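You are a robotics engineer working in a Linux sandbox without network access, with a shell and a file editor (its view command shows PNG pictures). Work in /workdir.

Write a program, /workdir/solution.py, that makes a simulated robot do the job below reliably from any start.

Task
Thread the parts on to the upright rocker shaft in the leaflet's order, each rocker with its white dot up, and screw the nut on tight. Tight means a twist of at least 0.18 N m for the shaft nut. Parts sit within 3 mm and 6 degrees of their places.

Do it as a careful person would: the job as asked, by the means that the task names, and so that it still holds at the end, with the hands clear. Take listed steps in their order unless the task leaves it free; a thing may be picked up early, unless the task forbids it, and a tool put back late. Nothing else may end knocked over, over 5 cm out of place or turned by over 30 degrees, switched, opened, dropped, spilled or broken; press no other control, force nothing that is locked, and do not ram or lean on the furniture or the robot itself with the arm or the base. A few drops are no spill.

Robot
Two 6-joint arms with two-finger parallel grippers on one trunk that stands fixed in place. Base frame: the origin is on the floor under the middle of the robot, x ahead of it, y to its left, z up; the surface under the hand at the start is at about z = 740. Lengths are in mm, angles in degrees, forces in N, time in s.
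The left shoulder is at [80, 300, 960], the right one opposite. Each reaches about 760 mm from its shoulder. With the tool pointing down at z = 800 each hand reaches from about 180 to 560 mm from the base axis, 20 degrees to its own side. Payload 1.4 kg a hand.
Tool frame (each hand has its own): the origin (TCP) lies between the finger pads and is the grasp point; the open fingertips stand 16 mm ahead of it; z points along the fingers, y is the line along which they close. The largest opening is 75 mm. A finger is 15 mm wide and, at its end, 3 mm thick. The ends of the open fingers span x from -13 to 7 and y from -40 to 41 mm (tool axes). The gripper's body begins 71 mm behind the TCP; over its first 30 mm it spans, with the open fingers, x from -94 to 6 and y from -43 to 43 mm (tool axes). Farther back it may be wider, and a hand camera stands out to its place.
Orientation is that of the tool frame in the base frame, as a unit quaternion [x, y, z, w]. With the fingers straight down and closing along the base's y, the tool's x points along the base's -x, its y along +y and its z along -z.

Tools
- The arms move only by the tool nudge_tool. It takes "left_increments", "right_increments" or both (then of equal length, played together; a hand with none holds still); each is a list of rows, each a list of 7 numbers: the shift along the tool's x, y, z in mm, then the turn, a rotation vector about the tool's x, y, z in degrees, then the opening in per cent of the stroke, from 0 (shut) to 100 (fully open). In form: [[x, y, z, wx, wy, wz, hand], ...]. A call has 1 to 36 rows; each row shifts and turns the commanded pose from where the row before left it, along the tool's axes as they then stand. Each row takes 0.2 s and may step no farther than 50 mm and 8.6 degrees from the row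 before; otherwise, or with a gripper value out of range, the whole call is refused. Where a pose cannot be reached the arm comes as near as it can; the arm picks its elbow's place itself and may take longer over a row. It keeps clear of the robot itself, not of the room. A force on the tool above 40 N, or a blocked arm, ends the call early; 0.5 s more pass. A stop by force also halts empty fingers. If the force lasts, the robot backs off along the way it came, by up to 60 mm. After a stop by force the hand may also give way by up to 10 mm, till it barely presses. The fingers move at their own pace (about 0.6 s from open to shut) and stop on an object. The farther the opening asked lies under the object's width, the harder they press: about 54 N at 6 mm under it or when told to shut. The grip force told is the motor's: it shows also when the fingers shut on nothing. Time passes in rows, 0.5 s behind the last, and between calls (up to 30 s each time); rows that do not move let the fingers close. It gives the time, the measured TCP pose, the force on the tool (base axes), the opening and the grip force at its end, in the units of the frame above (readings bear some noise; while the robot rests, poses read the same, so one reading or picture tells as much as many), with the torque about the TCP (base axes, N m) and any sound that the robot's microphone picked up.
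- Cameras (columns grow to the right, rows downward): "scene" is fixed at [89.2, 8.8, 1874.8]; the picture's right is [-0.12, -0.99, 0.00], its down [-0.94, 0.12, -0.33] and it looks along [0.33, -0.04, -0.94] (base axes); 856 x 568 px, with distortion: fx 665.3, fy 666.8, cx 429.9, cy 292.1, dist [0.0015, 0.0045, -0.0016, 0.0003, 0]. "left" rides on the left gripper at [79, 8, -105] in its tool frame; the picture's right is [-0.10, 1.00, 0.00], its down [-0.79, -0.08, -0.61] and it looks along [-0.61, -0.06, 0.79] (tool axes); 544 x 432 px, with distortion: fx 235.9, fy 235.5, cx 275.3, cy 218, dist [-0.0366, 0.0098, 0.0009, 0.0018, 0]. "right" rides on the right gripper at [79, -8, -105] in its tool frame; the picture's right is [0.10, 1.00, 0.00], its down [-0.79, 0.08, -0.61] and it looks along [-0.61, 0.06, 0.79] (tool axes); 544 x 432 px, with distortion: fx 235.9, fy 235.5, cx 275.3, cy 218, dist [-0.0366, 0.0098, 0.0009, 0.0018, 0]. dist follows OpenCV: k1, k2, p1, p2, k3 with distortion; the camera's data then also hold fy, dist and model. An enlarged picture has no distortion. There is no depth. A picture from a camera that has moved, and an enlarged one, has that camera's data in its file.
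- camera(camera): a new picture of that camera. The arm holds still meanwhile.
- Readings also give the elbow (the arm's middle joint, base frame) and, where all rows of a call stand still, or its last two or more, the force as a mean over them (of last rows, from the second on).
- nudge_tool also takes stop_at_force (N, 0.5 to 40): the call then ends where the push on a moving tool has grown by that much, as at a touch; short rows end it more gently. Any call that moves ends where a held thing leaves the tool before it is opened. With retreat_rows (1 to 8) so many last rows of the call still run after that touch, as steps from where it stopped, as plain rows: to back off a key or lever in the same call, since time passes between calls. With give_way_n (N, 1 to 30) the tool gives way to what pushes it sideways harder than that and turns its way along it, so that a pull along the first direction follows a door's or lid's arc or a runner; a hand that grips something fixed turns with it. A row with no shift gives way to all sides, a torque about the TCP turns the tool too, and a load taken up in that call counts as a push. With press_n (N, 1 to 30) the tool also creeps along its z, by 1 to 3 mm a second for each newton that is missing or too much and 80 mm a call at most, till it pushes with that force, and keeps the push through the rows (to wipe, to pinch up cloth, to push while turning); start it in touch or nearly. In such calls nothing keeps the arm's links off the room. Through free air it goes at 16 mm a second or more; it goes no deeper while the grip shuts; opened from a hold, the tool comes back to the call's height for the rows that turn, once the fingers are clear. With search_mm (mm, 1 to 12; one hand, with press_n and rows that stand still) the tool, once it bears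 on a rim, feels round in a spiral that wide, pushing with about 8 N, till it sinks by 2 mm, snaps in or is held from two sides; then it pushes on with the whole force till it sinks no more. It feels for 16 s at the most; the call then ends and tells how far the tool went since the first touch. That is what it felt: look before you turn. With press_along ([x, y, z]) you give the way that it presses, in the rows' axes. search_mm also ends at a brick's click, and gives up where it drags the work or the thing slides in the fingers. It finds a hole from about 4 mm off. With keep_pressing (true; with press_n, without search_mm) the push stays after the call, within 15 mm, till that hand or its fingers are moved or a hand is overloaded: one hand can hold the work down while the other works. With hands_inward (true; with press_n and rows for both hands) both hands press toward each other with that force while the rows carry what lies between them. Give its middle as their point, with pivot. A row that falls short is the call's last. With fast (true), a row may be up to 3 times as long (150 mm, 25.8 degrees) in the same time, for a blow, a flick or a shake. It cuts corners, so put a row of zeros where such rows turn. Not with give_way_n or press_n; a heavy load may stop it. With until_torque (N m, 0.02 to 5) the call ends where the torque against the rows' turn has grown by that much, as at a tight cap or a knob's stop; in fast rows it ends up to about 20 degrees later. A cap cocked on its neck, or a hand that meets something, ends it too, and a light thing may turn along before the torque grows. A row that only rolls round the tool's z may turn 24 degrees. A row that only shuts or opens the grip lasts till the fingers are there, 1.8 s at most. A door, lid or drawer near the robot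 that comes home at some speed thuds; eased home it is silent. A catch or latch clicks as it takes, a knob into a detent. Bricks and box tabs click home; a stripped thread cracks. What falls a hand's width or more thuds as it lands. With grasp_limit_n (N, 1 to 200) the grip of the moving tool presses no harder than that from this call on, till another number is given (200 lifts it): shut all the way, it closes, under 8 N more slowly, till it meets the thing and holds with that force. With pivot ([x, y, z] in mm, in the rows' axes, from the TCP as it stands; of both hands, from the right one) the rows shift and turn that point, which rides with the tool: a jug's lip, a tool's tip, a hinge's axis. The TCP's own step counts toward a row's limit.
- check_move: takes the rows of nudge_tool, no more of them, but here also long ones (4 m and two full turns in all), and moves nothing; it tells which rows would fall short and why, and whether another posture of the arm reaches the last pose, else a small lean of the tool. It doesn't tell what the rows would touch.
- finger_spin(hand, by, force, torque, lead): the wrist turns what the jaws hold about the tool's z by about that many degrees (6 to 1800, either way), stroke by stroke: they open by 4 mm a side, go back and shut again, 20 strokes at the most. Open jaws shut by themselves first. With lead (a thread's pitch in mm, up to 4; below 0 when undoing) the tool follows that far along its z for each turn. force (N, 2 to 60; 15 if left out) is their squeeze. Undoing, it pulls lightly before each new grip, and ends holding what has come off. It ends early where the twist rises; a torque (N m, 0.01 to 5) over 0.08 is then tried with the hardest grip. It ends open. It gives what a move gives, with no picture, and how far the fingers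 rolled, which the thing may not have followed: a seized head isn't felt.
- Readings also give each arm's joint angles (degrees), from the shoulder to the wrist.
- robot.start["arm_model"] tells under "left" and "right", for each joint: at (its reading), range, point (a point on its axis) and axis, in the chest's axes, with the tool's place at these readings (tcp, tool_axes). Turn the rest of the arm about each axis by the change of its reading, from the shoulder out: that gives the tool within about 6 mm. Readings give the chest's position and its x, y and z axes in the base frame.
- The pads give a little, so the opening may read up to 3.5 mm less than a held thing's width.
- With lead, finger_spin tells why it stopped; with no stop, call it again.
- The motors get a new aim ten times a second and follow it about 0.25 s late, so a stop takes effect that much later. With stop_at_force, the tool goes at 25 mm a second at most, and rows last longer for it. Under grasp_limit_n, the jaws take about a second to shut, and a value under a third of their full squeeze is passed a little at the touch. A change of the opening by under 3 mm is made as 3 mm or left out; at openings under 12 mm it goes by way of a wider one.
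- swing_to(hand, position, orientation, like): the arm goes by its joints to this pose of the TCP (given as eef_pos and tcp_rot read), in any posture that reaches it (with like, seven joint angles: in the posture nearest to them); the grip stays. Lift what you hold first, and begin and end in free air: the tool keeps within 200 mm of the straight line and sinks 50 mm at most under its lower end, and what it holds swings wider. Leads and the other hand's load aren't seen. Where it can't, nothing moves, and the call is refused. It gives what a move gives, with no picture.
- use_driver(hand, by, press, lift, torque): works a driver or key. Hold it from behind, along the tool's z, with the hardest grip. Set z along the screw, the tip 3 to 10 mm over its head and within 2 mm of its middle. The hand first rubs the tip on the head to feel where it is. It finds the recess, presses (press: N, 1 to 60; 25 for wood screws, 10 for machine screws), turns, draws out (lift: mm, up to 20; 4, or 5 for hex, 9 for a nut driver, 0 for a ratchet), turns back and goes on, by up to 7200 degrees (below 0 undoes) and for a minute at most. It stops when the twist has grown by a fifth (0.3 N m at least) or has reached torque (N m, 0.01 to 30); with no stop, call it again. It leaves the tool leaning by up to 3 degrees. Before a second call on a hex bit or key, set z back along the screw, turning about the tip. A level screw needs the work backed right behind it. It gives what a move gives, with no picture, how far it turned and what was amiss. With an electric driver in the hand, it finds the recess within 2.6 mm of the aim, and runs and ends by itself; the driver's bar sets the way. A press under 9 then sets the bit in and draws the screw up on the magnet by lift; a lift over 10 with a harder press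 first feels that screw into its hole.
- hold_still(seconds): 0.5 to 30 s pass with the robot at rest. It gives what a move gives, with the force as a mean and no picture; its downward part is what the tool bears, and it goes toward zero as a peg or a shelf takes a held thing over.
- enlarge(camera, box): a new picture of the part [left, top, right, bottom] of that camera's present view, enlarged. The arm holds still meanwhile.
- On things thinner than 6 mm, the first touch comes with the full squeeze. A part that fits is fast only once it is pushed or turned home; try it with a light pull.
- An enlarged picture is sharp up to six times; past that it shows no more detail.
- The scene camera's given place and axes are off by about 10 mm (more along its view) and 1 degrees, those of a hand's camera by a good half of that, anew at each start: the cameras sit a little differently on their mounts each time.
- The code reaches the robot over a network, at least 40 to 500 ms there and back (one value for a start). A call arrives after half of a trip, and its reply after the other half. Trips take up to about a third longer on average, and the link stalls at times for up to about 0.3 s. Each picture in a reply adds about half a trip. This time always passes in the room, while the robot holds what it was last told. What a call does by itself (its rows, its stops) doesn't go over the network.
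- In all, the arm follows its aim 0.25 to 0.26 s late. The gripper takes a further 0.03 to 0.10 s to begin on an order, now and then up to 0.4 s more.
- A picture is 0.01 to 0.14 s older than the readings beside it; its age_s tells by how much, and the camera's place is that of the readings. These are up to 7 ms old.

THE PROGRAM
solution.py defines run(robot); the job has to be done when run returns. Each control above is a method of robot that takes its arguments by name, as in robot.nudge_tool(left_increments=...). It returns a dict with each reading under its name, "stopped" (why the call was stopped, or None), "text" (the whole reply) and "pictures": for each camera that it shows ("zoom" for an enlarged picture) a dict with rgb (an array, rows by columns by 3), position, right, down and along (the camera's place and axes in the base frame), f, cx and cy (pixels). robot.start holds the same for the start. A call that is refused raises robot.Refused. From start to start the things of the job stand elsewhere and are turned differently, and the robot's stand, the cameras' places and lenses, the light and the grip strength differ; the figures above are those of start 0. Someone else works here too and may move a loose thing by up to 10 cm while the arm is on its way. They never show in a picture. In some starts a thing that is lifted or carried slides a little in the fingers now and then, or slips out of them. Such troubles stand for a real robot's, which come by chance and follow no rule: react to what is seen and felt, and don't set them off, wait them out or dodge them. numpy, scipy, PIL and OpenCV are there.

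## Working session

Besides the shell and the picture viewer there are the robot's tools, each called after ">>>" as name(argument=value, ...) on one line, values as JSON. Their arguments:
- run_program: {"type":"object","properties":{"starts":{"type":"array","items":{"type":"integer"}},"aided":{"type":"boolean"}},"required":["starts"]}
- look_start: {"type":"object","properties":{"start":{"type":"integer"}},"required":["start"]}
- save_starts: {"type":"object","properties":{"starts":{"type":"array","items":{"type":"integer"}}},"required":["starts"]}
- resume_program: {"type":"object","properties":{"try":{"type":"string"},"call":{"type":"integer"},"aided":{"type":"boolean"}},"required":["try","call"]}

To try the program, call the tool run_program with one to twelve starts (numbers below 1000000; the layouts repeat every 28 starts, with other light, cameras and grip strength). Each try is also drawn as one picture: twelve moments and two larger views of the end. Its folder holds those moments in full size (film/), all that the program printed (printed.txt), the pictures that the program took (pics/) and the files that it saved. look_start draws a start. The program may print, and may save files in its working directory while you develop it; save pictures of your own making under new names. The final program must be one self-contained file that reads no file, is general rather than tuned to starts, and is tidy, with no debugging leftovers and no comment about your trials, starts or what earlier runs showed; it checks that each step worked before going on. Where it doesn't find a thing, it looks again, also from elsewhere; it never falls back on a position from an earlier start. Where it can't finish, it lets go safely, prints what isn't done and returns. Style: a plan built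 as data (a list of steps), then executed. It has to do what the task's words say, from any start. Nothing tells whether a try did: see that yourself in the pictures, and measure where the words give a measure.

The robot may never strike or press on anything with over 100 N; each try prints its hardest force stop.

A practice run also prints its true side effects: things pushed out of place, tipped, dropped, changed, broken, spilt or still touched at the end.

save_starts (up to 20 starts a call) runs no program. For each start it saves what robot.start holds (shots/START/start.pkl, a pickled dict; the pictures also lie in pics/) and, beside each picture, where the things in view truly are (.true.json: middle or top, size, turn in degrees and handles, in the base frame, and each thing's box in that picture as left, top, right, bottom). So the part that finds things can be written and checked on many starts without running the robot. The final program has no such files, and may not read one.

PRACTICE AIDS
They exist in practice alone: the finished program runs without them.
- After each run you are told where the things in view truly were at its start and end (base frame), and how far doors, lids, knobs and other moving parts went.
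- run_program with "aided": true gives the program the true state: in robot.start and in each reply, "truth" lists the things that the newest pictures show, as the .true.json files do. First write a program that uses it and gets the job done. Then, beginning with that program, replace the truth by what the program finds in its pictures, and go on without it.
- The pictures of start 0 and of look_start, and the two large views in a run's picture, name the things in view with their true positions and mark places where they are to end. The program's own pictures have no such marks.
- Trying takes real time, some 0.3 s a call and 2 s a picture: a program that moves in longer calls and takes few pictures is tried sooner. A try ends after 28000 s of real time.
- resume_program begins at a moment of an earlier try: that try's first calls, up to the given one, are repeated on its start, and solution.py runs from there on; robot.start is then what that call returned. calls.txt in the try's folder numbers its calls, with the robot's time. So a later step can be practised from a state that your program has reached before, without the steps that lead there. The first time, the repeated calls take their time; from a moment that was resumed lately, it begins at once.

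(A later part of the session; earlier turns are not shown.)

```bash
cd /workdir && cat src/d_reach.py src/e_room.py src/f_arm.py
```

```text
# ---------------------------------------------------------------- reach

SIDES = {"left": 1, "right": -1}
UPPER_ARM, FOREARM, WRIST_DROP = 264.0, 252.3, 74.0
WRIST = np.array([-43.9, 0.0, -166.2])
PAD = np.array([1.2, 0.0, 12.0])
JOINT_LOW = np.array([-140, -80, 32, -82, 12, -112])
JOINT_HIGH = np.array([140, 110, 165, 82, 168, 112])


def foot_of(side):
    """Where an arm's first axis meets the height of the shoulders."""
    return np.array([60.0, 300.0 * side, 960.0])


def hand_pose(place, heading, lean):
    """Poses of a hand whose fingers point down and, by the lean, out along the heading."""
    place = np.asarray(place, float)
    heading, lean, _ = np.broadcast_arrays(np.radians(heading), np.radians(lean), place[..., 0])
    ahead = np.stack([np.cos(heading), np.sin(heading), 0 * heading], -1)
    c, s = np.cos(lean)[..., None], np.sin(lean)[..., None]
    result = np.tile(np.eye(4), heading.shape + (1, 1))
    result[..., :3, 0], result[..., :3, 1] = -c * ahead - s * UP, np.cross(UP, ahead)
    result[..., :3, 2], result[..., :3, 3] = s * ahead - c * UP, place
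    return result


def grip_pose(point, heading, lean):
    """Poses of a hand that has a point between the ends of its fingers."""
    poses = hand_pose(point, heading, lean)
    poses[..., :3, 3] -= poses[..., :3, :3] @ PAD
    return poses


def posture(side, poses):
    """For tool poses: the six joint angles, and a point on and the direction of each joint's axis."""
    x, z = poses[..., :3, 0], poses[..., :3, 2]
    foot = foot_of(side) + 0 * z
    wrist = poses[..., :3, 3] + poses[..., :3, :3] @ WRIST
    out = unit((wrist - foot) * [1, 1, 0])
    across = np.cross(UP, out)
    tilt_axis = unit(np.cross(z, across))
    knuckle, shoulder = wrist + WRIST_DROP * np.cross(tilt_axis, across), foot + 20 * out

    def dot(a, b):
        return (a * b).sum(-1)

    def slope(vector):
        return np.arctan2(vector[..., 2], dot(vector, out))

    span = norm(knuckle - shoulder)
    upper, lower = (np.arccos(np.clip((a * a + span ** 2 - b * b) / (2 * a * span), -1, 1))
                    for a, b in ((UPPER_ARM, FOREARM), (FOREARM, UPPER_ARM)))
    rise, fall = slope(knuckle - shoulder) + upper, slope(knuckle - shoulder) - lower
    elbow = shoulder + UPPER_ARM * (np.cos(rise)[..., None] * out + np.sin(rise)[..., None] * UP)
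    angles = np.degrees(np.stack([-side * np.arctan2(out[..., 1], out[..., 0]), -rise, rise - fall,
                                  fall - slope(tilt_axis), side * np.arcsin(dot(z, across)),
                                  side * np.arctan2(dot(x, np.cross(z, tilt_axis)), -dot(x, tilt_axis))], -1))
    return (angles + [0, 90, 13.75, 76.2, 90, 0], np.stack([foot, shoulder, elbow, knuckle, wrist, wrist], -2),
            np.stack([UP + 0 * z, across, across, across, tilt_axis, z], -2))


def freedom(angles):
    """Degrees left to the nearest end of a joint's working range."""
    return np.minimum(angles - JOINT_LOW, JOINT_HIGH - angles).min(-1)


# ---------------------------------------------------------------- keeping clear

TABLE, LINK_RADIUS = 740.0, 48.0
FINGER_EDGE = np.array([[5.6, 25.7, -56], [5.2, 7.6, -11.7], [5.2, 2.6, 16], [4.5, 0.1, 15.5], [-5.7, 0, 15.6],
                        [-18.6, 0.1, 1.3], [-48.6, 2.1, -32.1]])


def box(low, high):
    return Block(list(itertools.product(*zip(low, high))), drawn=False)


@functools.lru_cache(None)
def fingers(opening):
    tip = [(5.2, 0, 16), (5.2, 2.6, 16), (-5.7, 0, 16), (-5.7, 2.6, 16)]
    waist = [(x, y, -11.7) for x in (5.2, -30.5) for y in (0, 7.6)]
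    root = [(x, y, -58) for x in (5.6, -90) for y in (0, 25.7)]
    return [Block((np.array(corners) + [0, opening / 2, 0]) * [1, sign, 1], drawn=False)
            for sign in (1, -1) for corners in (tip + waist, waist + root)]


PALM = box((-94, -43, -101), (6, 43, -58))
CAMERA = box((6, -22, -120), (93, 22, -90))
HAND_BODY = [PALM, CAMERA, box((-78, -34, -200), (-10, 34, -100))]
TRUNK = box((-300, -460, 0), (168, 460, 885))


def gap_to(block, points):
    return (points @ block.planes[:, :3].T + block.planes[:, 3]).max(-1)


class Room:
    """What the hands keep clear of: the bench top, balls (x, y, z, radius) and blocks."""

    def __init__(self, balls, blocks, top):
        self.balls, self.blocks, self.top = np.vstack(balls), blocks, top
        self.tree = cKDTree(self.balls[:, :3])

    def inland(self, poses):
        """How far from the edge of the bench these poses are."""
        return self.top[cell_of(poses[..., :3, 3])]

    def gap(self, balls):
        return (norm(balls[:, None, :3] - self.balls[:, :3]) - balls[:, 3:] - self.balls[:, 3]).min()

    def clearance(self, side, poses, opening, load=()):
        """For each pose of the hand the least gap between the arm, with its load, and the room."""
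        joints = posture(side, poses)[1]
        links = joints[:, 2:3] + np.linspace(0, 1, 7)[:, None] * (joints[:, 3:4] - joints[:, 2:3])
        links = np.concatenate([links, joints[:, 4:5]], 1)
        distance, nearest = self.tree.query(links)
        gaps = [(distance - self.balls[nearest, 3]).min(1) - LINK_RADIUS]
        gaps += [gap_to(block, links).min(1) - LINK_RADIUS for block in self.blocks]
        middles = poses[:, :3, 3] - 75 * poses[:, :3, 2]
        pairs = cKDTree(middles).sparse_distance_matrix(self.tree, 165, output_type="ndarray")
        which, balls = pairs["i"], self.balls[pairs["j"]]
        local = np.einsum("ni,nij->nj", balls[:, :3] - poses[which, :3, 3], poses[which, :3, :3])
        for hulls, allowance in ((fingers(round(opening)), 14), (HAND_BODY + list(load), 0)):
            for hull in hulls:
                corners = np.einsum("nij,mj->nmi", poses[:, :3, :3], hull.corners) + poses[:, None, :3, 3]
                gaps += [gap_to(block, corners).min(1) for block in self.blocks]
                gaps.append(corners[..., 2].min(1) - TABLE + allowance)
                np.minimum.at(gaps[0], which, gap_to(hull, local) - balls[:, 3])
        return np.min(gaps, 0)


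def to_polar(side, frame):
    """A pose as distance, bearing and height from the arm's foot, and heading, lean and roll from that bearing."""
    x, y, z = frame[:3, 3] - foot_of(side)
    bearing = np.degrees(np.arctan2(y, x))
    heading, pitch, roll = Rotation.from_matrix(frame[:3, :3] * [-1, 1, -1]).as_euler("ZYX", degrees=True)
    return np.array([np.hypot(x, y), bearing, z, wrap(heading - bearing), -pitch, roll])


def from_polar(side, values):
    distance, bearing, z, heading, lean, roll = np.atleast_2d(values).T
    result = np.tile(np.eye(4), (len(z), 1, 1))
    result[:, :3, 3] = foot_of(side) + np.c_[distance * np.cos(np.radians(bearing)),
                                             distance * np.sin(np.radians(bearing)), z]
    axes = Rotation.from_euler("ZYX", np.c_[heading + bearing, -lean, roll], degrees=True).as_matrix()
    result[:, :3, :3] = axes * [-1, 1, -1]
    return result


def sweep(side, stops, pitch):
    """Poses along a way through polar stops, so close that no part of the hand goes much over pitch mm."""
    values = [np.array(stops[:1])]
    for a, b in zip(stops, stops[1:]):
        length = norm((b - a) * [1, np.radians(max(a[0], b[0])), 1, 3.5, 3.5, 3.5])
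        values.append(np.linspace(a, b, int(length / pitch) + 2)[1:])
    return from_polar(side, np.vstack(values))


# ---------------------------------------------------------------- arms

class Trouble(Exception):
    """A step did not go as it should."""


class Wire:
    """An open line of edges."""

    frame = np.eye(4)

    def __init__(self, corners):
        self.corners = corners

    def edges(self, eye, pitch):
        return [line_points(a, b, pitch) for a, b in zip(self.corners, self.corners[1:])]

    def holds(self, points):
        return np.zeros(points.shape[:-1], bool)


def error_rates(side, poses):
    """How the hand's true pose depends on errors of the joints, the arm's stand and the tool, and on sag."""
    _, points, axes = posture(side, poses)
    tcp, tool = poses[..., None, :3, 3], np.swapaxes(poses[..., :3, :3], -1, -2)
    stand = np.eye(3) + 0 * tool

    def turns(about, through):
        return np.concatenate([np.radians(np.cross(about, tcp - through)), about], -1)

    def shifts(along):
        return np.concatenate([along, 0 * along], -1)

    levers = ((points[..., 4:5, :] - points[..., 1:4, :]) * np.cross(axes[..., 1:4, :], UP)).sum(-1) / 300
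    sag = turns(axes, points)[..., 1:4, :] * (levers - [0.9, 0.6, 0.1])[..., None]
    return np.swapaxes(np.concatenate([turns(axes, points), sag, shifts(tool), turns(tool, tcp), shifts(stand),
                                       turns(stand[..., :2, :], points[..., :1, :])], -2), -1, -2)


ERROR_DOUBT = spread(1.5, 1.5, 1.5, 2.5, 2, 2, 0.6, 0.6, 1.5, 3, 2, 3, 0.6, 0.6, 0.6, 16, 14, 5, 0.8, 0.8)
LOCAL_DOUBT = spread(1.0, 1.0, 0.8, 0.2, 0.2, 0.2)


def friction(side, reading):
    """Degrees by which each joint trails its aim; at the shoulder that grows with the reach."""
    reach = norm((carry(reading, WRIST) - foot_of(side))[:2])
    return np.array([0.22, 0.0018 * reach, 0.38, 0.33, 0.35, 0.25])


class Arm:
    """One arm with its camera. It learns from its pictures how far its readings are off, and moves in true poses."""

    def __init__(self, robot, name):
        self.robot, self.name, self.side = robot, name, SIDES[name]
        self.error, self.doubt = np.zeros(len(ERROR_DOUBT)), ERROR_DOUBT.copy()
        self.rng = np.random.default_rng(0)
        self.adrift = True        # the robot's own aim is not known exactly
        self.ways = np.zeros(6)   # the way each joint went last
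        self.take(robot.start)
        self.aim, self.grip = self.reading.copy(), 100.0
        self.load = None          # the part in the hand, with its pose in the tool's frame
        self.lens = robot.start["pictures"][name]
        self.told_mount = inverse(self.reading) @ camera_pose(self.lens)
        self.mount, self.mount_quality = self.told_mount, 0.2

    def take(self, reply):
        self.reply = reply
        self.reading = pose(reply[self.name + "_eef_pos"],
                            Rotation.from_quat(reply[self.name + "_tcp_rot"]).as_matrix())
        self.opening, self.torque = reply[self.name + "_opening"], reply[self.name + "_torque"]
        self.adrift |= bool(reply["stopped"]) or any("out of reach" in key for key in reply)

    def offset(self, poses, readings, sign):
        twist = sign * error_rates(self.side, readings) @ self.error
        result = poses.copy()
        result[..., :3, 3] += twist[..., :3]
        result[..., :3, :3] = Rotation.from_rotvec(twist[..., 3:], degrees=True).as_matrix() @ poses[..., :3, :3]
        return result

    @property
    def pose(self):
        return self.offset(self.reading, self.reading, 1)

    def readings_for(self, poses):
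        return self.offset(poses, self.offset(poses, poses, -1), -1)

    def freedom(self, poses):
        """For each pose the degrees left to the end of a joint, or the millimetres left to the robot's trunk."""
        readings = self.readings_for(poses)
        camera = np.einsum("nij,mj->nmi", readings[:, :3, :3], CAMERA.corners) + readings[:, None, :3, 3]
        readings[:, 2, 3] += 5
        return np.minimum(freedom(posture(self.side, readings)[0]), gap_to(TRUNK, camera).min(1))

    # -- moving

    def send(self, rows, **options):
        for first in range(0, len(rows), 36):
            self.take(self.robot.nudge_tool(**{self.name + "_increments": rows[first:first + 36]}, **options))
            if self.reply["stopped"]:
                break
        if self.adrift:
            self.aim = self.reading.copy()
        return not self.reply["stopped"]

    def rows_to(self, aim, step):
        change = difference(aim, self.aim)
        count = int(max(norm(change[:3]) / step, norm(change[3:]) / min(step / 2, 8.5))) + 1
        rows = []
        for _ in range(count):
            back = self.aim[:3, :3].T
            rows.append([*(back @ change[:3] / count).tolist(), *(back @ change[3:] / count).tolist(), self.grip])
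            self.aim = moved(self.aim, change[:3] / count, change[3:] / count)
        return rows

    def rest(self, count=1):
        return [[0.0] * 6 + [self.grip]] * count

    def leading(self, reading):
        """The aim that brings the hand to a reading against the friction of the joints."""
        signs = np.array([-self.side, 1, 1, 1, self.side, -self.side])
        lead = error_rates(self.side, reading)[:, :6] @ (signs * self.ways * friction(self.side, reading))
        return moved(reading, lead[:3], lead[3:])

    def follow(self, poses, step=40.0, free=True, **options):
        """Goes through true poses; False after a stop. A free move also shows where the robot's own aim lies."""
        readings = self.readings_for(np.array(poses))
        rows = []
        for reading, way in zip(readings, np.diff(posture(self.side, np.array([self.reading, *readings]))[0], axis=0)):
            self.ways = np.clip(self.ways + way / 0.12, -1, 1)
            rows += self.rows_to(self.leading(reading), step)
        if not self.send(rows + self.rest(), **options):
            return False
        if free:
            lag = difference(self.leading(self.reading), self.aim) * (1.0 if self.adrift else 0.3)
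            self.aim, self.adrift = moved(self.aim, lag[:3], lag[3:]), False
        return True

    def move(self, poses, step=40.0, **options):
        if not self.follow(poses, step, **options):
            raise Trouble(f"the {self.name} hand was stopped: {self.reply['stopped']}")

    def miss(self, target):
        return difference(target, self.pose)

    def settle(self, target, within=(1.5, 1.5, 1.5)):
        """Tries until the hand is about so near the target along x, y and z."""
        for _ in range(5):
            if norm(self.miss(target)[:3] / within) < 1:
                return
            self.move([target], 10.0)
        if norm(self.miss(target)[:3] / within) > 4:
            raise Trouble(f"the {self.name} hand does not get to its place")

    def open_to(self, width, **options):
        self.grip = float(np.clip(width / 0.75, 0, 100))
        self.send(self.rest(), **options)

    def route(self, target, room):
        """Poses along a free way to the target, or None. A load stays over the bench."""
        load = [Block(self.load.corners, drawn=False)] if self.load else []
        ends = np.array([to_polar(self.side, self.pose), to_polar(self.side, target)])
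        opening = max(self.opening, 0.75 * self.grip)
        end_poses = from_polar(self.side, ends)
        end_gaps = room.clearance(self.side, end_poses, opening, load)
        least_freedom = min(self.freedom(end_poses).min() - 3, 0)
        least_inland = min(room.inland(end_poses).min() - 15, 60) if load else 0

        def free(poses):
            able = (self.freedom(poses) >= least_freedom) & (room.inland(poses) >= least_inland)
            if able.any():
                away = norm(poses[able][:, None, :3, 3] - end_poses[:, :3, 3])
                needed = np.minimum((end_gaps - 2 + 0.2 * away).min(1), 22)
                able[able] = room.clearance(self.side, poses[able], opening, load) >= needed
            return able

        @functools.lru_cache(None)
        def joined(a, b):
            return all(free(sweep(self.side, stops[[a, b]], pitch)).all() for pitch in (50.0, 10.0))

        scatter = self.rng.normal([-0.4, 0, 1, 0, 0, 0], 1, (400, 6)) * [90, 14, 80, 25, 12, 0]
        stops = ends[self.rng.integers(0, 2, 400)] + scatter * self.rng.uniform(0.3, 1.5, (400, 1))
        stops = np.vstack([ends, stops[free(from_polar(self.side, stops))][:70]])
        lengths = norm((stops[:, None] - stops) * [1, 7, 1, 2, 2, 2]) + 30
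        for _ in range(900):
            before, way = dijkstra(lengths, indices=1, return_predecessors=True)[1], [0]
            while way[-1] not in (1, -9999):
                way.append(before[way[-1]])
            if way[-1] != 1:
                break
            blocked = next((leg for leg in zip(way, way[1:]) if not joined(*leg)), None)
            if blocked is None:
                return sweep(self.side, stops[way], 28.0)
            lengths[blocked] = lengths[blocked[::-1]] = 0
        return None

    def travel(self, target, room):
        way = self.route(target, room)
        if way is None:
            raise Trouble(f"there is no free way for the {self.name} hand")
        self.move(way[1:])

    # -- looking

    def picture(self, points, margin=12.0):
        """An enlarged picture of the surroundings of some points."""
        whole = Picture(dict(self.lens, dist=None), self.pose @ self.mount)
        shot = zoom(self.robot, self.name, whole, points, margin, 4.0)
        self.reading = camera_pose(shot) @ inverse(self.told_mount)
        return Picture(shot, self.pose @ self.mount)

    def hand_solids(self):
        return placed(fingers(round(self.opening)) + [PALM], self.pose)

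    def view(self, corners, doubt):
        """A picture, with the hand left out, of where a thing with these corners may be."""
        doubt = doubt + self.doubt_at(np.mean(corners, 0))
        picture = self.picture(corners, 8 + 2 * np.sqrt(np.trace(doubt[:3, :3])))
        for hull, frame in self.hand_solids():
            picture.hide(carry(frame, hull.corners))
        return picture

    def find(self, picture, solids, expected, doubt, least, screens=(), tries=24):
        """Fits a thing near where it is expected, and learns from that; gives its pose, or None."""
        doubt = doubt + self.doubt_at(expected[:3, 3])
        fit = locate(picture, solids, expected, doubt, screens, tries)
        if fit.quality < least:
            return None
        surprise = difference(fit.frame, expected)
        if surprise @ np.linalg.solve(doubt, surprise) > 40:
            return fit.frame
        seen = self.learn(fit, expected, doubt)
        picture.frame = self.pose @ self.mount
        return seen

    def calibrate_camera(self):
        """Finds from the outline of the open fingers where the camera sits on the hand."""
        shot = self.robot.enlarge(camera=self.name, box=[160, 150, 390, 330])["pictures"]["zoom"]
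        picture = Picture(shot, self.told_mount)
        edges = placed([Wire((FINGER_EDGE + [0, self.opening / 2, 0]) * [1, sign, 1]) for sign in (1, -1)], np.eye(4))
        (_, start), = search(picture, edges, [pose(self.told_mount[:3, 2] * d) for d in range(-30, 31, 2)], 20)
        fit = refine([picture], edges, start, spread(9, 6, 9, 0.4, 0.4, 0.4), prior=np.eye(4))
        if fit.quality > self.mount_quality:
            self.mount, self.mount_quality = inverse(fit.frame) @ self.told_mount, fit.quality

    def rates_at(self, place):
        """How a thing at this place seems to move as the errors change."""
        rates = -error_rates(self.side, self.reading)
        rates[:3] += np.radians(np.cross(rates[3:].T, place - self.pose[:3, 3])).T
        return rates

    def doubt_at(self, place):
        rates = self.rates_at(place)
        return rates @ self.doubt @ rates.T + LOCAL_DOUBT

    def learn(self, fit, expected, doubt):
        """Corrects the errors from where a thing was seen; gives its pose as it seems after that."""
        in_hand = inverse(self.pose) @ fit.frame
        gain = self.doubt @ self.rates_at(expected[:3, 3]).T @ np.linalg.inv(doubt)
        self.error = self.error + gain @ difference(fit.frame, expected)
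        self.doubt = self.doubt - gain @ (doubt - fit.doubt) @ gain.T
        return self.pose @ in_hand


def zoom(robot, camera, whole, points, margin, most):
    pixels = whole.project(points)
    half = (np.ptp(pixels, axis=0) / 2 + margin * whole.scale(np.mean(points, 0))) / whole.size
    half = np.clip(half.max(), 0.5 / most, 0.5) * whole.size
    middle = np.clip((pixels.min(0) + pixels.max(0)) / 2, half, whole.size - half)
    corners = np.r_[middle - half, middle + half].round().astype(int).tolist()
    return robot.enlarge(camera=camera, box=corners)["pictures"]["zoom"]
```

```bash
cd /workdir && cat src/g_chart.py src/h_kinds.py src/i_bench.py src/j_plan.py
```

```text
# ---------------------------------------------------------------- the bench from above

CELL = 2.0
CELLS = np.stack(np.broadcast_arrays(*np.mgrid[60:960:CELL, -900:560:CELL], TABLE + 8), -1)


def cell_of(points):
    cells = np.round((np.asarray(points)[..., :2] - CELLS[0, 0, :2]) / CELL).astype(int)
    return tuple(np.moveaxis(np.clip(cells, 0, np.array(CELLS.shape[:2]) - 1), -1, 0))


def tones(rgb):
    """Redness, yellowness and brightness, on scales where wood varies by less than one."""
    red, green, blue = np.moveaxis(np.log(rgb.astype(np.float32) + 10), -1, 0)
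    return np.stack([(red - green) / 0.095, (green - blue) / 0.13, (red + green + blue) / 1.5], -1)


def largest(mask):
    labels, _ = ndimage.label(mask)
    return labels == np.bincount(labels[mask], minlength=2).argmax()


def depth(mask):
    return ndimage.distance_transform_edt(mask) * CELL


def filled(cells):
    """A mask of the convex hull of some cells."""
    hull = cv2.convexHull(np.stack(cells[::-1], -1).astype(np.int32))
    return cv2.fillConvexPoly(np.zeros(CELLS.shape[:2], np.uint8), hull, 1) > 0


def thinned(points, gap):
    kept = []
    while len(points):
        kept.append(points[0])
        points = points[norm(points - points[0]) > gap]
    return np.array(kept).reshape(-1, 3)


class Chart:
    """Where a picture shows bare wood, and where something lies on it."""

    def __init__(self, picture):
        pixels = picture.project(CELLS)
        self.seen = picture.shows(pixels)
        colour = tones(sample(cv2.GaussianBlur(picture.rgb, (0, 0), 0.5), pixels))
        middle = self.seen & (norm((CELLS[..., :2] - [450, -150]) / [200, 350]) < 1)
        warm = colour[middle & (colour[..., 1] > np.percentile(colour[middle][:, 1], 50))]
        wood = largest(self.seen & (norm((colour - np.median(warm, 0)) * [1, 1, 0.7]) < 1.3))
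        for _ in range(3):
            weight = cv2.GaussianBlur(wood.astype(np.float32), (0, 0), 10)
            usual = cv2.GaussianBlur(colour * wood[..., None], (0, 0), 10) / (weight[..., None] + 1e-6)
            wood = self.seen & (weight > 0.02) & (norm(colour - usual) < 1)
            wood &= largest(ndimage.binary_dilation(wood, iterations=5))
        labels, _ = ndimage.label(ndimage.binary_opening(wood, iterations=2))
        self.wood = (labels > 0) & (np.bincount(labels.ravel())[labels] * CELL ** 2 > 450)
        self.top = depth(filled(np.nonzero(self.wood)))     # how far each cell is from the edge
        self.known = np.zeros_like(self.wood)
        self.eye = picture.frame[:3, 3]

    def under(self, points):
        """The cells that these points hide."""
        sight = points - self.eye
        return cell_of(self.eye + sight * (CELLS[0, 0, 2] - self.eye[2]) / np.minimum(sight[..., 2:], -1))

    def account_for(self, corners):
        """Leaves what lies behind the convex hull of these corners out of the lumps and walls."""
        self.known |= filled(self.under(corners))

    def lumps(self, least, most):
        """(place, half width) of the things on the wood whose half width lies in this range; lines don't count."""
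        girths = cv2.GaussianBlur(depth(~(self.wood | self.known)), (0, 0), 1)
        peaks = (girths == ndimage.maximum_filter(girths, 11)) & self.seen & (girths >= least) & (girths <= most)
        found = []
        for place, girth in sorted(zip(CELLS[peaks] - 8 * UP, girths[peaks]), key=lambda lump: -lump[1]):
            ring = girths[cell_of(place + ring_points(16 + girth, 0, (16 + girth) * np.pi / 18.1)[0])]
            if np.minimum(ring[:18], ring[18:]).max() < girth - 1.8 and all(norm(place - p) > 15 for p, _ in found):
                found.append((place, girth))
        return found

    def walls(self):
        """Places along the borders of the large things that stand on the bench."""
        inward = depth(depth(~(self.wood | self.known)) < 24)
        return thinned(CELLS[(self.top > 25) & (inward > 13) & (inward < 16)], 20) - 8 * UP

    def clearings(self):
        """Places with bare wood all round, the widest first."""
        width = depth(self.wood)
        wide = width > 46
        return thinned(CELLS[wide][np.argsort(-width[wide])], 55) - 8 * UP


# ---------------------------------------------------------------- the parts

class Kind:
    """A kind of part.

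    height and width are its hub's, and the fingers take it at grip_height. They come from one of its sides (headings
    from its own x; none for a round part). balls cover what juts out. Its paint, at the points named, differs from
    wood in redness and yellowness by amounts within tint. A fit counts from the quality least.
    """

    def __init__(self, name, shape, height, width, grip_height, least, paint, tint, sides=(), balls=(), dot=None):
        self.name, self.height, self.width, self.grip_height = name, height, width, grip_height
        self.solids, self.least, self.sides, self.dot = placed(shape, np.eye(4)), least, sides, dot
        self.paint, self.tint = np.array(paint, float), np.array(tint, float)
        self.balls = np.array([(0, 0, height / 2, width / 2 + 1), *balls], float)
        lows, highs = self.balls[:, :2] - self.balls[:, 3:], self.balls[:, :2] + self.balls[:, 3:]
        self.corners = box((*lows.min(0), 0), (*highs.max(0), height)).corners

    def balls_at(self, frame):
        return np.c_[carry(frame, self.balls[:, :3]), self.balls[:, 3]]

    def coloured_right(self, picture, frame):
        wood = frame[:3, 3] * [1, 1, 0] + TABLE * UP + ring_points(48, 0, 5)[0]
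        paint, wood = (tone_at(picture, points)[:2] for points in (carry(frame, self.paint), wood))
        return ((paint - wood > self.tint[:, 0]) & (paint - wood < self.tint[:, 1])).all()

    def dot_shows(self, picture, frame):
        if self.dot is None:
            return True
        dot, paint = (tone_at(picture, carry(frame, p)) for p in (self.dot + ring_points(1.5, 0, 1)[0], self.paint))
        return dot[2] - paint[2] > 0.5


def tone_at(picture, points):
    return np.median(tones(sample(picture.rgb, picture.project(points))), 0)


def rocker_kind(name, nose, tint):
    paint = [(-14, 3, 12), (-14, -3, 12), (-18, 0, 12), (-17, 3, 12), (-17, -3, 12)]
    balls = [(18, 0, 7, 9), (nose, 0, 7, 8), (-26, 6, 7, 8), (-26, -6, 7, 8)]
    return Kind(name, rocker(nose), 14, 25, 9.5, 0.45, paint, tint, (0, 180), balls, (12 + nose * 0.22, 0.4, 12))


GREY = [(-3.4, 0.2), (-3.2, -0.7)]
INLET = rocker_kind("blue inlet rocker", 32, [(-20, -1.4), (-20, -1.8)])
EXHAUST = rocker_kind("red exhaust rocker", 36, [(0.2, 20), (-4, 0.5)])
PEDESTAL = Kind("pedestal", pedestal(), 18, 27.2, 13.5, 0.40, [(x, y, 18) for x in (-5, 0, 5) for y in (-17, -22)],
                GREY, (90, -90), [(x, -26, 9, 10) for x in (-17, 0, 17)])
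SPRING = Kind("spring", spring(), 20, 21.3, 13.5, 0.45, ring_points(9, 19.5, 4)[0], [(-30, -1.8), (-1.4, 9)])
COLLAR = Kind("collar", collar(), 8, 25.8, 7.3, 0.68, ring_points(10.2, 8, 4)[0], GREY)
NUT = Kind("nut", nut(), 14, 28.6, 10.3, 0.42, ring_points(10, 14, 4)[0], [(-3, 3), (1.0, 20)])
KINDS = [INLET, EXHAUST, PEDESTAL, SPRING, COLLAR, NUT]


class Part:
    def __init__(self, kind, frame):
        self.kind, self.frame = kind, frame

    @property
    def balls(self):
        return self.kind.balls_at(self.frame)

    @property
    def corners(self):
        return carry(self.frame, self.kind.corners)

    @property
    def solids(self):
        return [(solid, self.frame @ frame) for solid, frame in self.kind.solids]


def best_fit(picture, solids, guesses, reach, doubt, screens=(), pitch=1.2):
    """Tries all the guesses roughly, and the likeliest ones closely."""
    fits = []
    for _, rough in search(picture, solids, guesses, reach, screens, 1.0, 2 * pitch, keep=4):
        turned = [moved(rough, spin=UP * angle) for angle in (-4, -2, 0, 2, 4)]
        (_, start), = search(picture, solids, turned, 2.5, screens, 4.0, 1.3 * pitch)
        fits.append(refine([picture], solids, start, doubt, screens, pitch=pitch))
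    return max(fits, key=lambda fit: fit.quality)


def identify(picture, place, screens=()):
    """The part that lies near a place on the bench, or None."""
    found = [(0.0, None)]
    for kind in KINDS:
        guesses = [level(place, yaw) for yaw in (range(0, 360, 10) if kind.sides else [0])]
        fit = best_fit(picture, kind.solids, guesses, 25, spread(20, 20, 0, 0, 0, 20), screens)
        if kind.coloured_right(picture, fit.frame) and kind.dot_shows(picture, fit.frame):
            merit = (fit.quality - kind.least) * (3 if kind.sides else 1)
            found.append((merit, Part(kind, on_table(fit.frame, picture))))
    return max(found, key=lambda pair: pair[0])[1]


def on_table(frame, picture):
    """The frame moved along the line of sight to the height of the bench, and made level."""
    sight = frame[:3, 3] - picture.frame[:3, 3]
    return level(frame[:3, 3] + sight * (TABLE - frame[2, 3]) / sight[2], yaw_of(frame))


# ---------------------------------------------------------------- the bench

FIXTURE = placed(plate() + shaft(), np.eye(4))
SLAB = box((-50, -40, 0), (50, 40, 19)).corners
ROD = box((-12, -12, 0), (12, 12, TIP)).corners
CUPBOARD = box((-1200, 40, -TABLE), (-390, 900, 1200)).corners     # in the plate's frame


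def columns(places, radius, height):
    """Balls that fill upright columns on these places."""
    return np.array([[x, y, TABLE + z, radius] for x, y, _ in places
                     for z in np.arange(radius, height, 1.5 * radius)]).reshape(-1, 4)


class Bench:
    """What is known of the plate with its stack, of the loose parts, and of what else is in the way."""

    def __init__(self, robot):
        self.robot, self.correction = robot, np.eye(4)
        self.plate = self.whole = self.top = None
        self.newest = None     # a part that is on the shaft but not yet known to sit in its place
        self.stack, self.parts, self.strangers, self.walls, self.clearings = [], [], [], [], []

    @property
    def seat(self):
        """How high over the bench the next part comes to sit."""
        return SEAT + sum(part.kind.height for part in self.stack)

    @property
    def threaded(self):
        return self.stack + [self.newest] * (self.newest is not None)

    def on_shaft(self, height):
        return moved(self.plate, height * UP)

    def away(self, frame):
        """How far a thing is from the shaft."""
        return norm(frame[:2, 3] - self.plate[:2, 3])

    def overview(self):
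        shot = self.robot.camera(camera="scene")["pictures"]["scene"]
        self.whole = Picture(shot, self.correction @ camera_pose(shot))
        return self.whole

    def picture(self, points, margin):
        shot = zoom(self.robot, "scene", self.whole, points, margin, 6.0)
        return Picture(shot, self.correction @ camera_pose(shot))

    def find_plate(self):
        """Finds the plate, and from its upright shaft how the scene camera is tilted."""
        chart = Chart(self.overview())
        for sizes in ((24, 55), (7, 24)):
            for place, _ in sorted(chart.lumps(*sizes), key=lambda lump: norm(lump[0][:2])):
                picture = self.picture([place, place + TIP * UP], 70)
                guesses = [level(place, yaw) for yaw in range(0, 180, 10)]
                rough = best_fit(picture, FIXTURE, guesses, 45, spread(25, 25, 12, 1, 1, 20), pitch=2.0).frame
                fit = locate(picture, FIXTURE, level(rough[:3, 3], yaw_of(rough)), spread(3, 3, 12, 1, 1, 2), (), 40)
                if fit.quality > 0.56:
                    upright = turn_vector(level(UP, yaw_of(fit.frame)) @ inverse(fit.frame))
                    picture.frame = swung(picture.frame, picture.frame[:3, 3], upright)
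                    found = on_table(swung(fit.frame, picture.frame[:3, 3], upright), picture)
                    self.correction = found @ inverse(fit.frame) @ self.correction
                    self.plate = moved(found, spin=UP * 180 * (found[:2, 1] @ found[:2, 3] < 0))
                    return
        raise Trouble("the plate with the shaft is not to be seen")

    def chart(self, picture):
        chart = Chart(picture)
        for corners in [carry(self.plate, SLAB), carry(self.plate, ROD)] + [part.corners for part in self.threaded]:
            chart.account_for(corners)
        return chart

    def survey(self):
        """Brings the list of loose things up to date from the scene camera."""
        chart = self.chart(self.overview())
        self.parts = [part for part in self.parts if chart.wood[chart.under(part.balls[:, :3])].mean() < 0.3]
        self.strangers = [place for place in self.strangers if not chart.wood[cell_of(place)]]
        self.note_lumps(chart, self.picture)
        self.walls, self.top = chart.walls(), chart.top
        self.clearings = [place for place in chart.clearings() if 120 < norm(place - self.plate[:3, 3]) < 290]

    def note_lumps(self, chart, closer):
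        """Looks closely at each lump that is new."""
        for part in self.parts:
            chart.account_for(part.corners)
        picture = None
        for place, _ in chart.lumps(7, 24):
            known = [*self.strangers, *(ball[:3] for part in self.parts for ball in part.balls)]
            if norm(place - self.plate[:3, 3]) > 520 or any(norm(place[:2] - other[:2]) < 14 for other in known):
                continue
            if picture is None or not picture.shows(picture.project(place + ring_points(50, 0, 30)[0])).all():
                picture = closer([place], 55)
            part = identify(picture, place, placed(shaft(), self.plate))
            if part is None:
                self.strangers.append(place)
            elif all(norm(part.frame[:3, 3] - other.frame[:3, 3]) > 15 for other in self.parts):
                self.parts.append(part)

    def find_on_shaft(self, kind):
        """The part of this kind that the scene camera shows on the shaft over the stack, or None."""
        self.overview()
        picture = self.picture([self.on_shaft(height)[:3, 3] for height in (self.seat, TIP)], 42)
        yaws = range(0, 360, 10) if kind.sides else [0]
        for heights in ([self.seat], np.arange(self.seat + 8, TIP, 10)):
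            guesses = [moved(self.on_shaft(height), spin=yaw * UP) for height in heights for yaw in yaws]
            fit = best_fit(picture, kind.solids, guesses, 3, spread(1, 1, 3, 1, 1, 20), placed(shaft(), self.plate))
            sight, aside = fit.frame[:3, 3] - picture.frame[:3, 3], (self.plate - fit.frame)[:2, 3]
            frame = moved(fit.frame, sight * (aside @ sight[:2]) / (sight[:2] @ sight[:2]))
            height = frame[2, 3] - TABLE
            if fit.quality > max(kind.least, 0.5) and self.away(frame) < 2 and height > self.seat - 4:
                return Part(kind, level(self.on_shaft(height)[:3, 3], yaw_of(frame)))
        return None

    def room(self, without=None, stack=True):
        slab = carry(self.plate, list(itertools.product(range(-40, 41, 16), range(-30, 31, 15), [7])))
        balls = [np.c_[slab, np.full(len(slab), 11)], columns(self.strangers, 16, 60), columns(self.walls, 10, 140)]
        balls += [part.balls for part in self.parts if part is not without]
        if stack:
            balls += [columns([self.plate[:3, 3]], 8, TIP)] + [part.balls for part in self.threaded]
        return Room(balls, [Block(carry(self.plate, CUPBOARD), drawn=False)], self.top)


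# ---------------------------------------------------------------- choosing holds

HOVER, BACK_OFF, WIDE, SPARE = 55.0, 55.0, 48.0, 15.0
OVER_TIP = TIP + 25
LEAN_HEIGHT = TIP - 55      # a part can go down so far before the hand has to lean clear of the shaft
LOW_LEAN, FIRST_TURN = 60, 50
Hold = namedtuple("Hold", "arm slant lean askew")
Course = namedtuple("Course", "merit first last lean drop")
Choice = namedtuple("Choice", "merit how part hold goal")


def ease(arm, poses, room, opening):
    """For each row of poses the reach and the room that there is to spare; under zero it cannot be done."""
    spare = np.minimum(arm.freedom(poses.reshape(-1, 4, 4)).reshape(len(poses), -1).min(1), SPARE)
    able = spare > 0
    if able.any():
        gaps = room.clearance(arm.side, poses[able].reshape(-1, 4, 4), opening).reshape(able.sum(), -1).min(1)
        spare[able] = np.minimum(spare[able], 1.5 * gaps - 1.5)
    return spare


def backed_off(poses):
    return poses @ pose((0, 0, -BACK_OFF))


def holds_of(sides, arms, leans=range(5, 51, 5)):
    slants = [(side + off, abs(off)) for side in sides for off in range(-24, 25, 8)]
    return [Hold(arm, slant, lean, askew) for arm in arms for lean in leans
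            for slant, askew in slants or [(slant, 0) for slant in range(0, 360, 15)]]


def hand_on(frame, height, slant, lean):
    """The pose of a hand with its fingertips at this height on a part's axis."""
    return grip_pose(frame[:3, 3] + height * UP, yaw_of(frame) + slant, lean)


def bench_ease(holds, frame, height, opening, room):
    """How well each hold can come down on a part that lies on the bench in this pose."""
    merits = np.zeros(len(holds))
    for arm in {hold.arm for hold in holds}:
        chosen = [number for number, hold in enumerate(holds) if hold.arm is arm]
        slants, leans, askew = np.array([holds[number][1:] for number in chosen], float).T
        poses = np.repeat(hand_on(frame, height, slants, leans)[:, None], 3, 1)
        poses[..., 2, 3] += [0, 20, HOVER]
        spare = ease(arm, poses, room, opening)
        sideways = wrap(yaw_of(frame) + slants - to_polar(arm.side, frame)[1])
        awkward = ((leans - 30) / 40) ** 2 + (askew / 40) ** 2 + (sideways / 250) ** 2
        merits[chosen] = np.minimum(spare, spare / (1 + awkward))
    return merits


def suits_shaft(kind, hold):
    """Whether what juts out of the part stays clear of the fingers when they lean low."""
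    return hold.askew <= (8 if kind is PEDESTAL else 16)


def best_course(bench, room, kind, hold):
    """The best headings and lean with which a hold takes a part over the tip and down to its seat."""
    arm, seat = hold.arm, bench.seat
    if not suits_shaft(kind, hold):
        return Course(-1, 0, 0, 0, 0)
    bearing = to_polar(arm.side, bench.plate)[1]
    if kind.sides:
        last = bearing + wrap(yaw_of(bench.plate) + hold.slant - bearing)
        headings = [(first, last) for first in np.linspace(last, bearing, 4)]
    else:
        headings = [(first, first - FIRST_TURN * (kind is NUT)) for first in bearing + np.arange(-45, 46, 15)]
    leans = [hold.lean] * (seat >= LEAN_HEIGHT) + [LOW_LEAN] * (kind not in (COLLAR, NUT))
    ways = [(*pair, lean, drop) for pair in headings for lean in leans for drop in ([0] if bench.stack else [0, 7, 14])]
    middle = max(LEAN_HEIGHT, seat + 3)
    stops = np.array([[(OVER_TIP, first, hold.lean), (middle, first, hold.lean), (middle, first, lean),
                       (middle, last, lean), (seat + drop, last, lean)] for first, last, lean, drop in ways])
    poses = grip_pose(bench.plate[:3, 3] + (stops[..., :1] + kind.grip_height) * UP, stops[..., 1], stops[..., 2])
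    merits = ease(arm, np.concatenate([poses, backed_off(poses[:, -1:])], 1), room, kind.width + 14)
    merits /= [1 + abs(first - last) / 400 + drop / 10 + (lean != leans[0]) for first, last, lean, drop in ways]
    return Course(merits.max(), *ways[merits.argmax()])


def best_regrip(bench, arms, part):
    """The hold on a part on the shaft, and the turn with it, that bring the part nearest to its place."""
    kind, room = part.kind, bench.room(stack=False)
    wanted = wrap(yaw_of(bench.plate) - yaw_of(part.frame)) if kind.sides else 0
    turns = [wanted] + [share * way for share in (0.75, 0.5, 0.3) for way in (wanted, wanted - 360 * np.sign(wanted))
                        if abs(wanted) > 20]
    heights = np.array([part.frame[2, 3]] * 2 + [TABLE + bench.seat]) + kind.grip_height
    places = np.c_[np.tile(bench.plate[:2, 3], (3, 1)), heights]
    options = [(0.0, None, None)]
    for hold, angle in itertools.product(holds_of(kind.sides, arms, [LOW_LEAN]), turns):
        if suits_shaft(kind, hold):
            poses = grip_pose(places, yaw_of(part.frame) + hold.slant + angle * np.array([0, 0.5, 1]), hold.lean)
            spare = ease(hold.arm, np.vstack([poses, backed_off(poses[::2])])[None], room, kind.width + 18)[0]
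            options.append((min(spare, 8) / (20 + abs(wrap(wanted - angle)) + hold.askew), hold, angle))
    _, hold, angle = max(options, key=lambda option: option[0])
    if hold is None:
        raise Trouble(f"no hand can take the {kind.name} where it sits on the shaft")
    return hold, angle


def best_strokes(bench, arms):
    """The arm, the lean and the run of headings, clockwise, with which the nut can be turned farthest."""
    room, options = bench.room(stack=False), []
    for arm, lean in itertools.product(arms, range(25, 51, 5)):
        headings = to_polar(arm.side, bench.plate)[1] - np.linspace(-60, 60, 17)
        poses = grip_pose(bench.on_shaft(THREAD_START + NUT.grip_height)[:3, 3], headings, lean)
        spare = ease(arm, np.stack([poses, backed_off(poses)], 1), room, WIDE)
        if (spare > 4).any():
            run = largest(spare > 4)
            options.append((run.sum() + spare[run].min() / 5 - lean / 20, arm, lean, headings[run]))
    best = max(options, key=lambda option: option[0], default=None)
    if best is None or len(best[3]) < 4:
        raise Trouble("no hand can turn the nut")
    return best[1:]


def best_pick(parts, picks, goals):
    """The merit, the part and the number of the hold that suits both the picking and what follows."""
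    merits = np.minimum(picks, goals)
    merits *= 1 + 0.01 * (picks + goals) * (merits > 0)
    which, number = np.unravel_index(merits.argmax(), merits.shape)
    return merits.max(), parts[which], number


def relays(bench, parts, holds, picks, goals):
    """Choices that lay a part down in a clearing, once or twice, to take it from there with a better hold."""
    kind, room = parts[0].kind, bench.room()
    places = [level(place, yaw) for place in bench.clearings[:14] for yaw in range(0, 360, 30 if kind.sides else 90)]
    eases = np.array([bench_ease(holds, place, kind.grip_height, WIDE, room) for place in places])
    for _ in range(2 if places else 0):
        onward = np.minimum(eases, goals).max(1, keepdims=True)
        worth = np.minimum(eases, onward) * (1 + 0.005 * np.maximum(eases + onward, 0))
        goals = worth.max(0)
        merit, part, number = best_pick(parts, picks, goals)
        yield Choice(0.25 * merit, "lay", part, holds[number], places[worth[:, number].argmax()])
        goals = 0.25 * goals


def slides(bench, part, holds):
    """Choices that slide a part, with the fingertips in its bore, to where it is easier to take."""
    kind, room = part.kind, bench.room(without=part)
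    hooks = holds_of((), {hold.arm for hold in holds}, (30, 40, 50))
    at_start = bench_ease(hooks, part.frame, kind.height + 1, 0, room)
    for shift in np.vstack([ring_points(length, 0, length / 2)[0] for length in (45, 90)]):
        frames = [moved(part.frame, share * shift) for share in np.linspace(0, 1, 12)]
        gaps = [room.gap(kind.balls_at(frame)) for frame in frames]
        if min(gaps) > min(gaps[0], 4) - 0.3 and room.inland(frames[-1]) > 40 and bench.away(frames[-1]) > 90:
            merits = np.min([at_start] + [bench_ease(hooks, f, kind.height + 1, 0, room) for f in frames[5::6]], 0)
            after = bench_ease(holds, frames[-1], kind.grip_height, WIDE, room).max()
            merit = min(merits.max(), max(after, 0.1)) * (1 + 0.01 * after) / (25 + 0.05 * norm(shift))
            yield Choice(merit, "slide", part, hooks[merits.argmax()], frames[-1])


def choose(bench, arms, parts):
    """What to do next with one of these parts: take it to the shaft, or first lay or slide it elsewhere."""
    kind, room = parts[0].kind, bench.room(stack=False)
    holds = holds_of(kind.sides, arms)
    keys = [hold if kind.sides else hold._replace(slant=0) for hold in holds]
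    courses = {key: best_course(bench, room, kind, key) for key in set(keys)}
    goals = np.array([courses[key].merit for key in keys])
    picks = np.array([bench_ease(holds, part.frame, kind.grip_height, WIDE, bench.room(part)) for part in parts])
    merit, part, number = best_pick(parts, picks, goals)
    choices = [Choice(merit, "take", part, holds[number], courses[keys[number]])]
    if merit < 4:
        choices += relays(bench, parts, holds, picks, goals)
    if max(choice.merit for choice in choices) < 0.5:
        choices += [choice for part in parts for choice in slides(bench, part, holds)]
    best = max(choices, key=lambda choice: choice.merit)
    if best.merit <= 0:
        raise Trouble(f"no hand can take a {kind.name} from where it lies")
    return best
```

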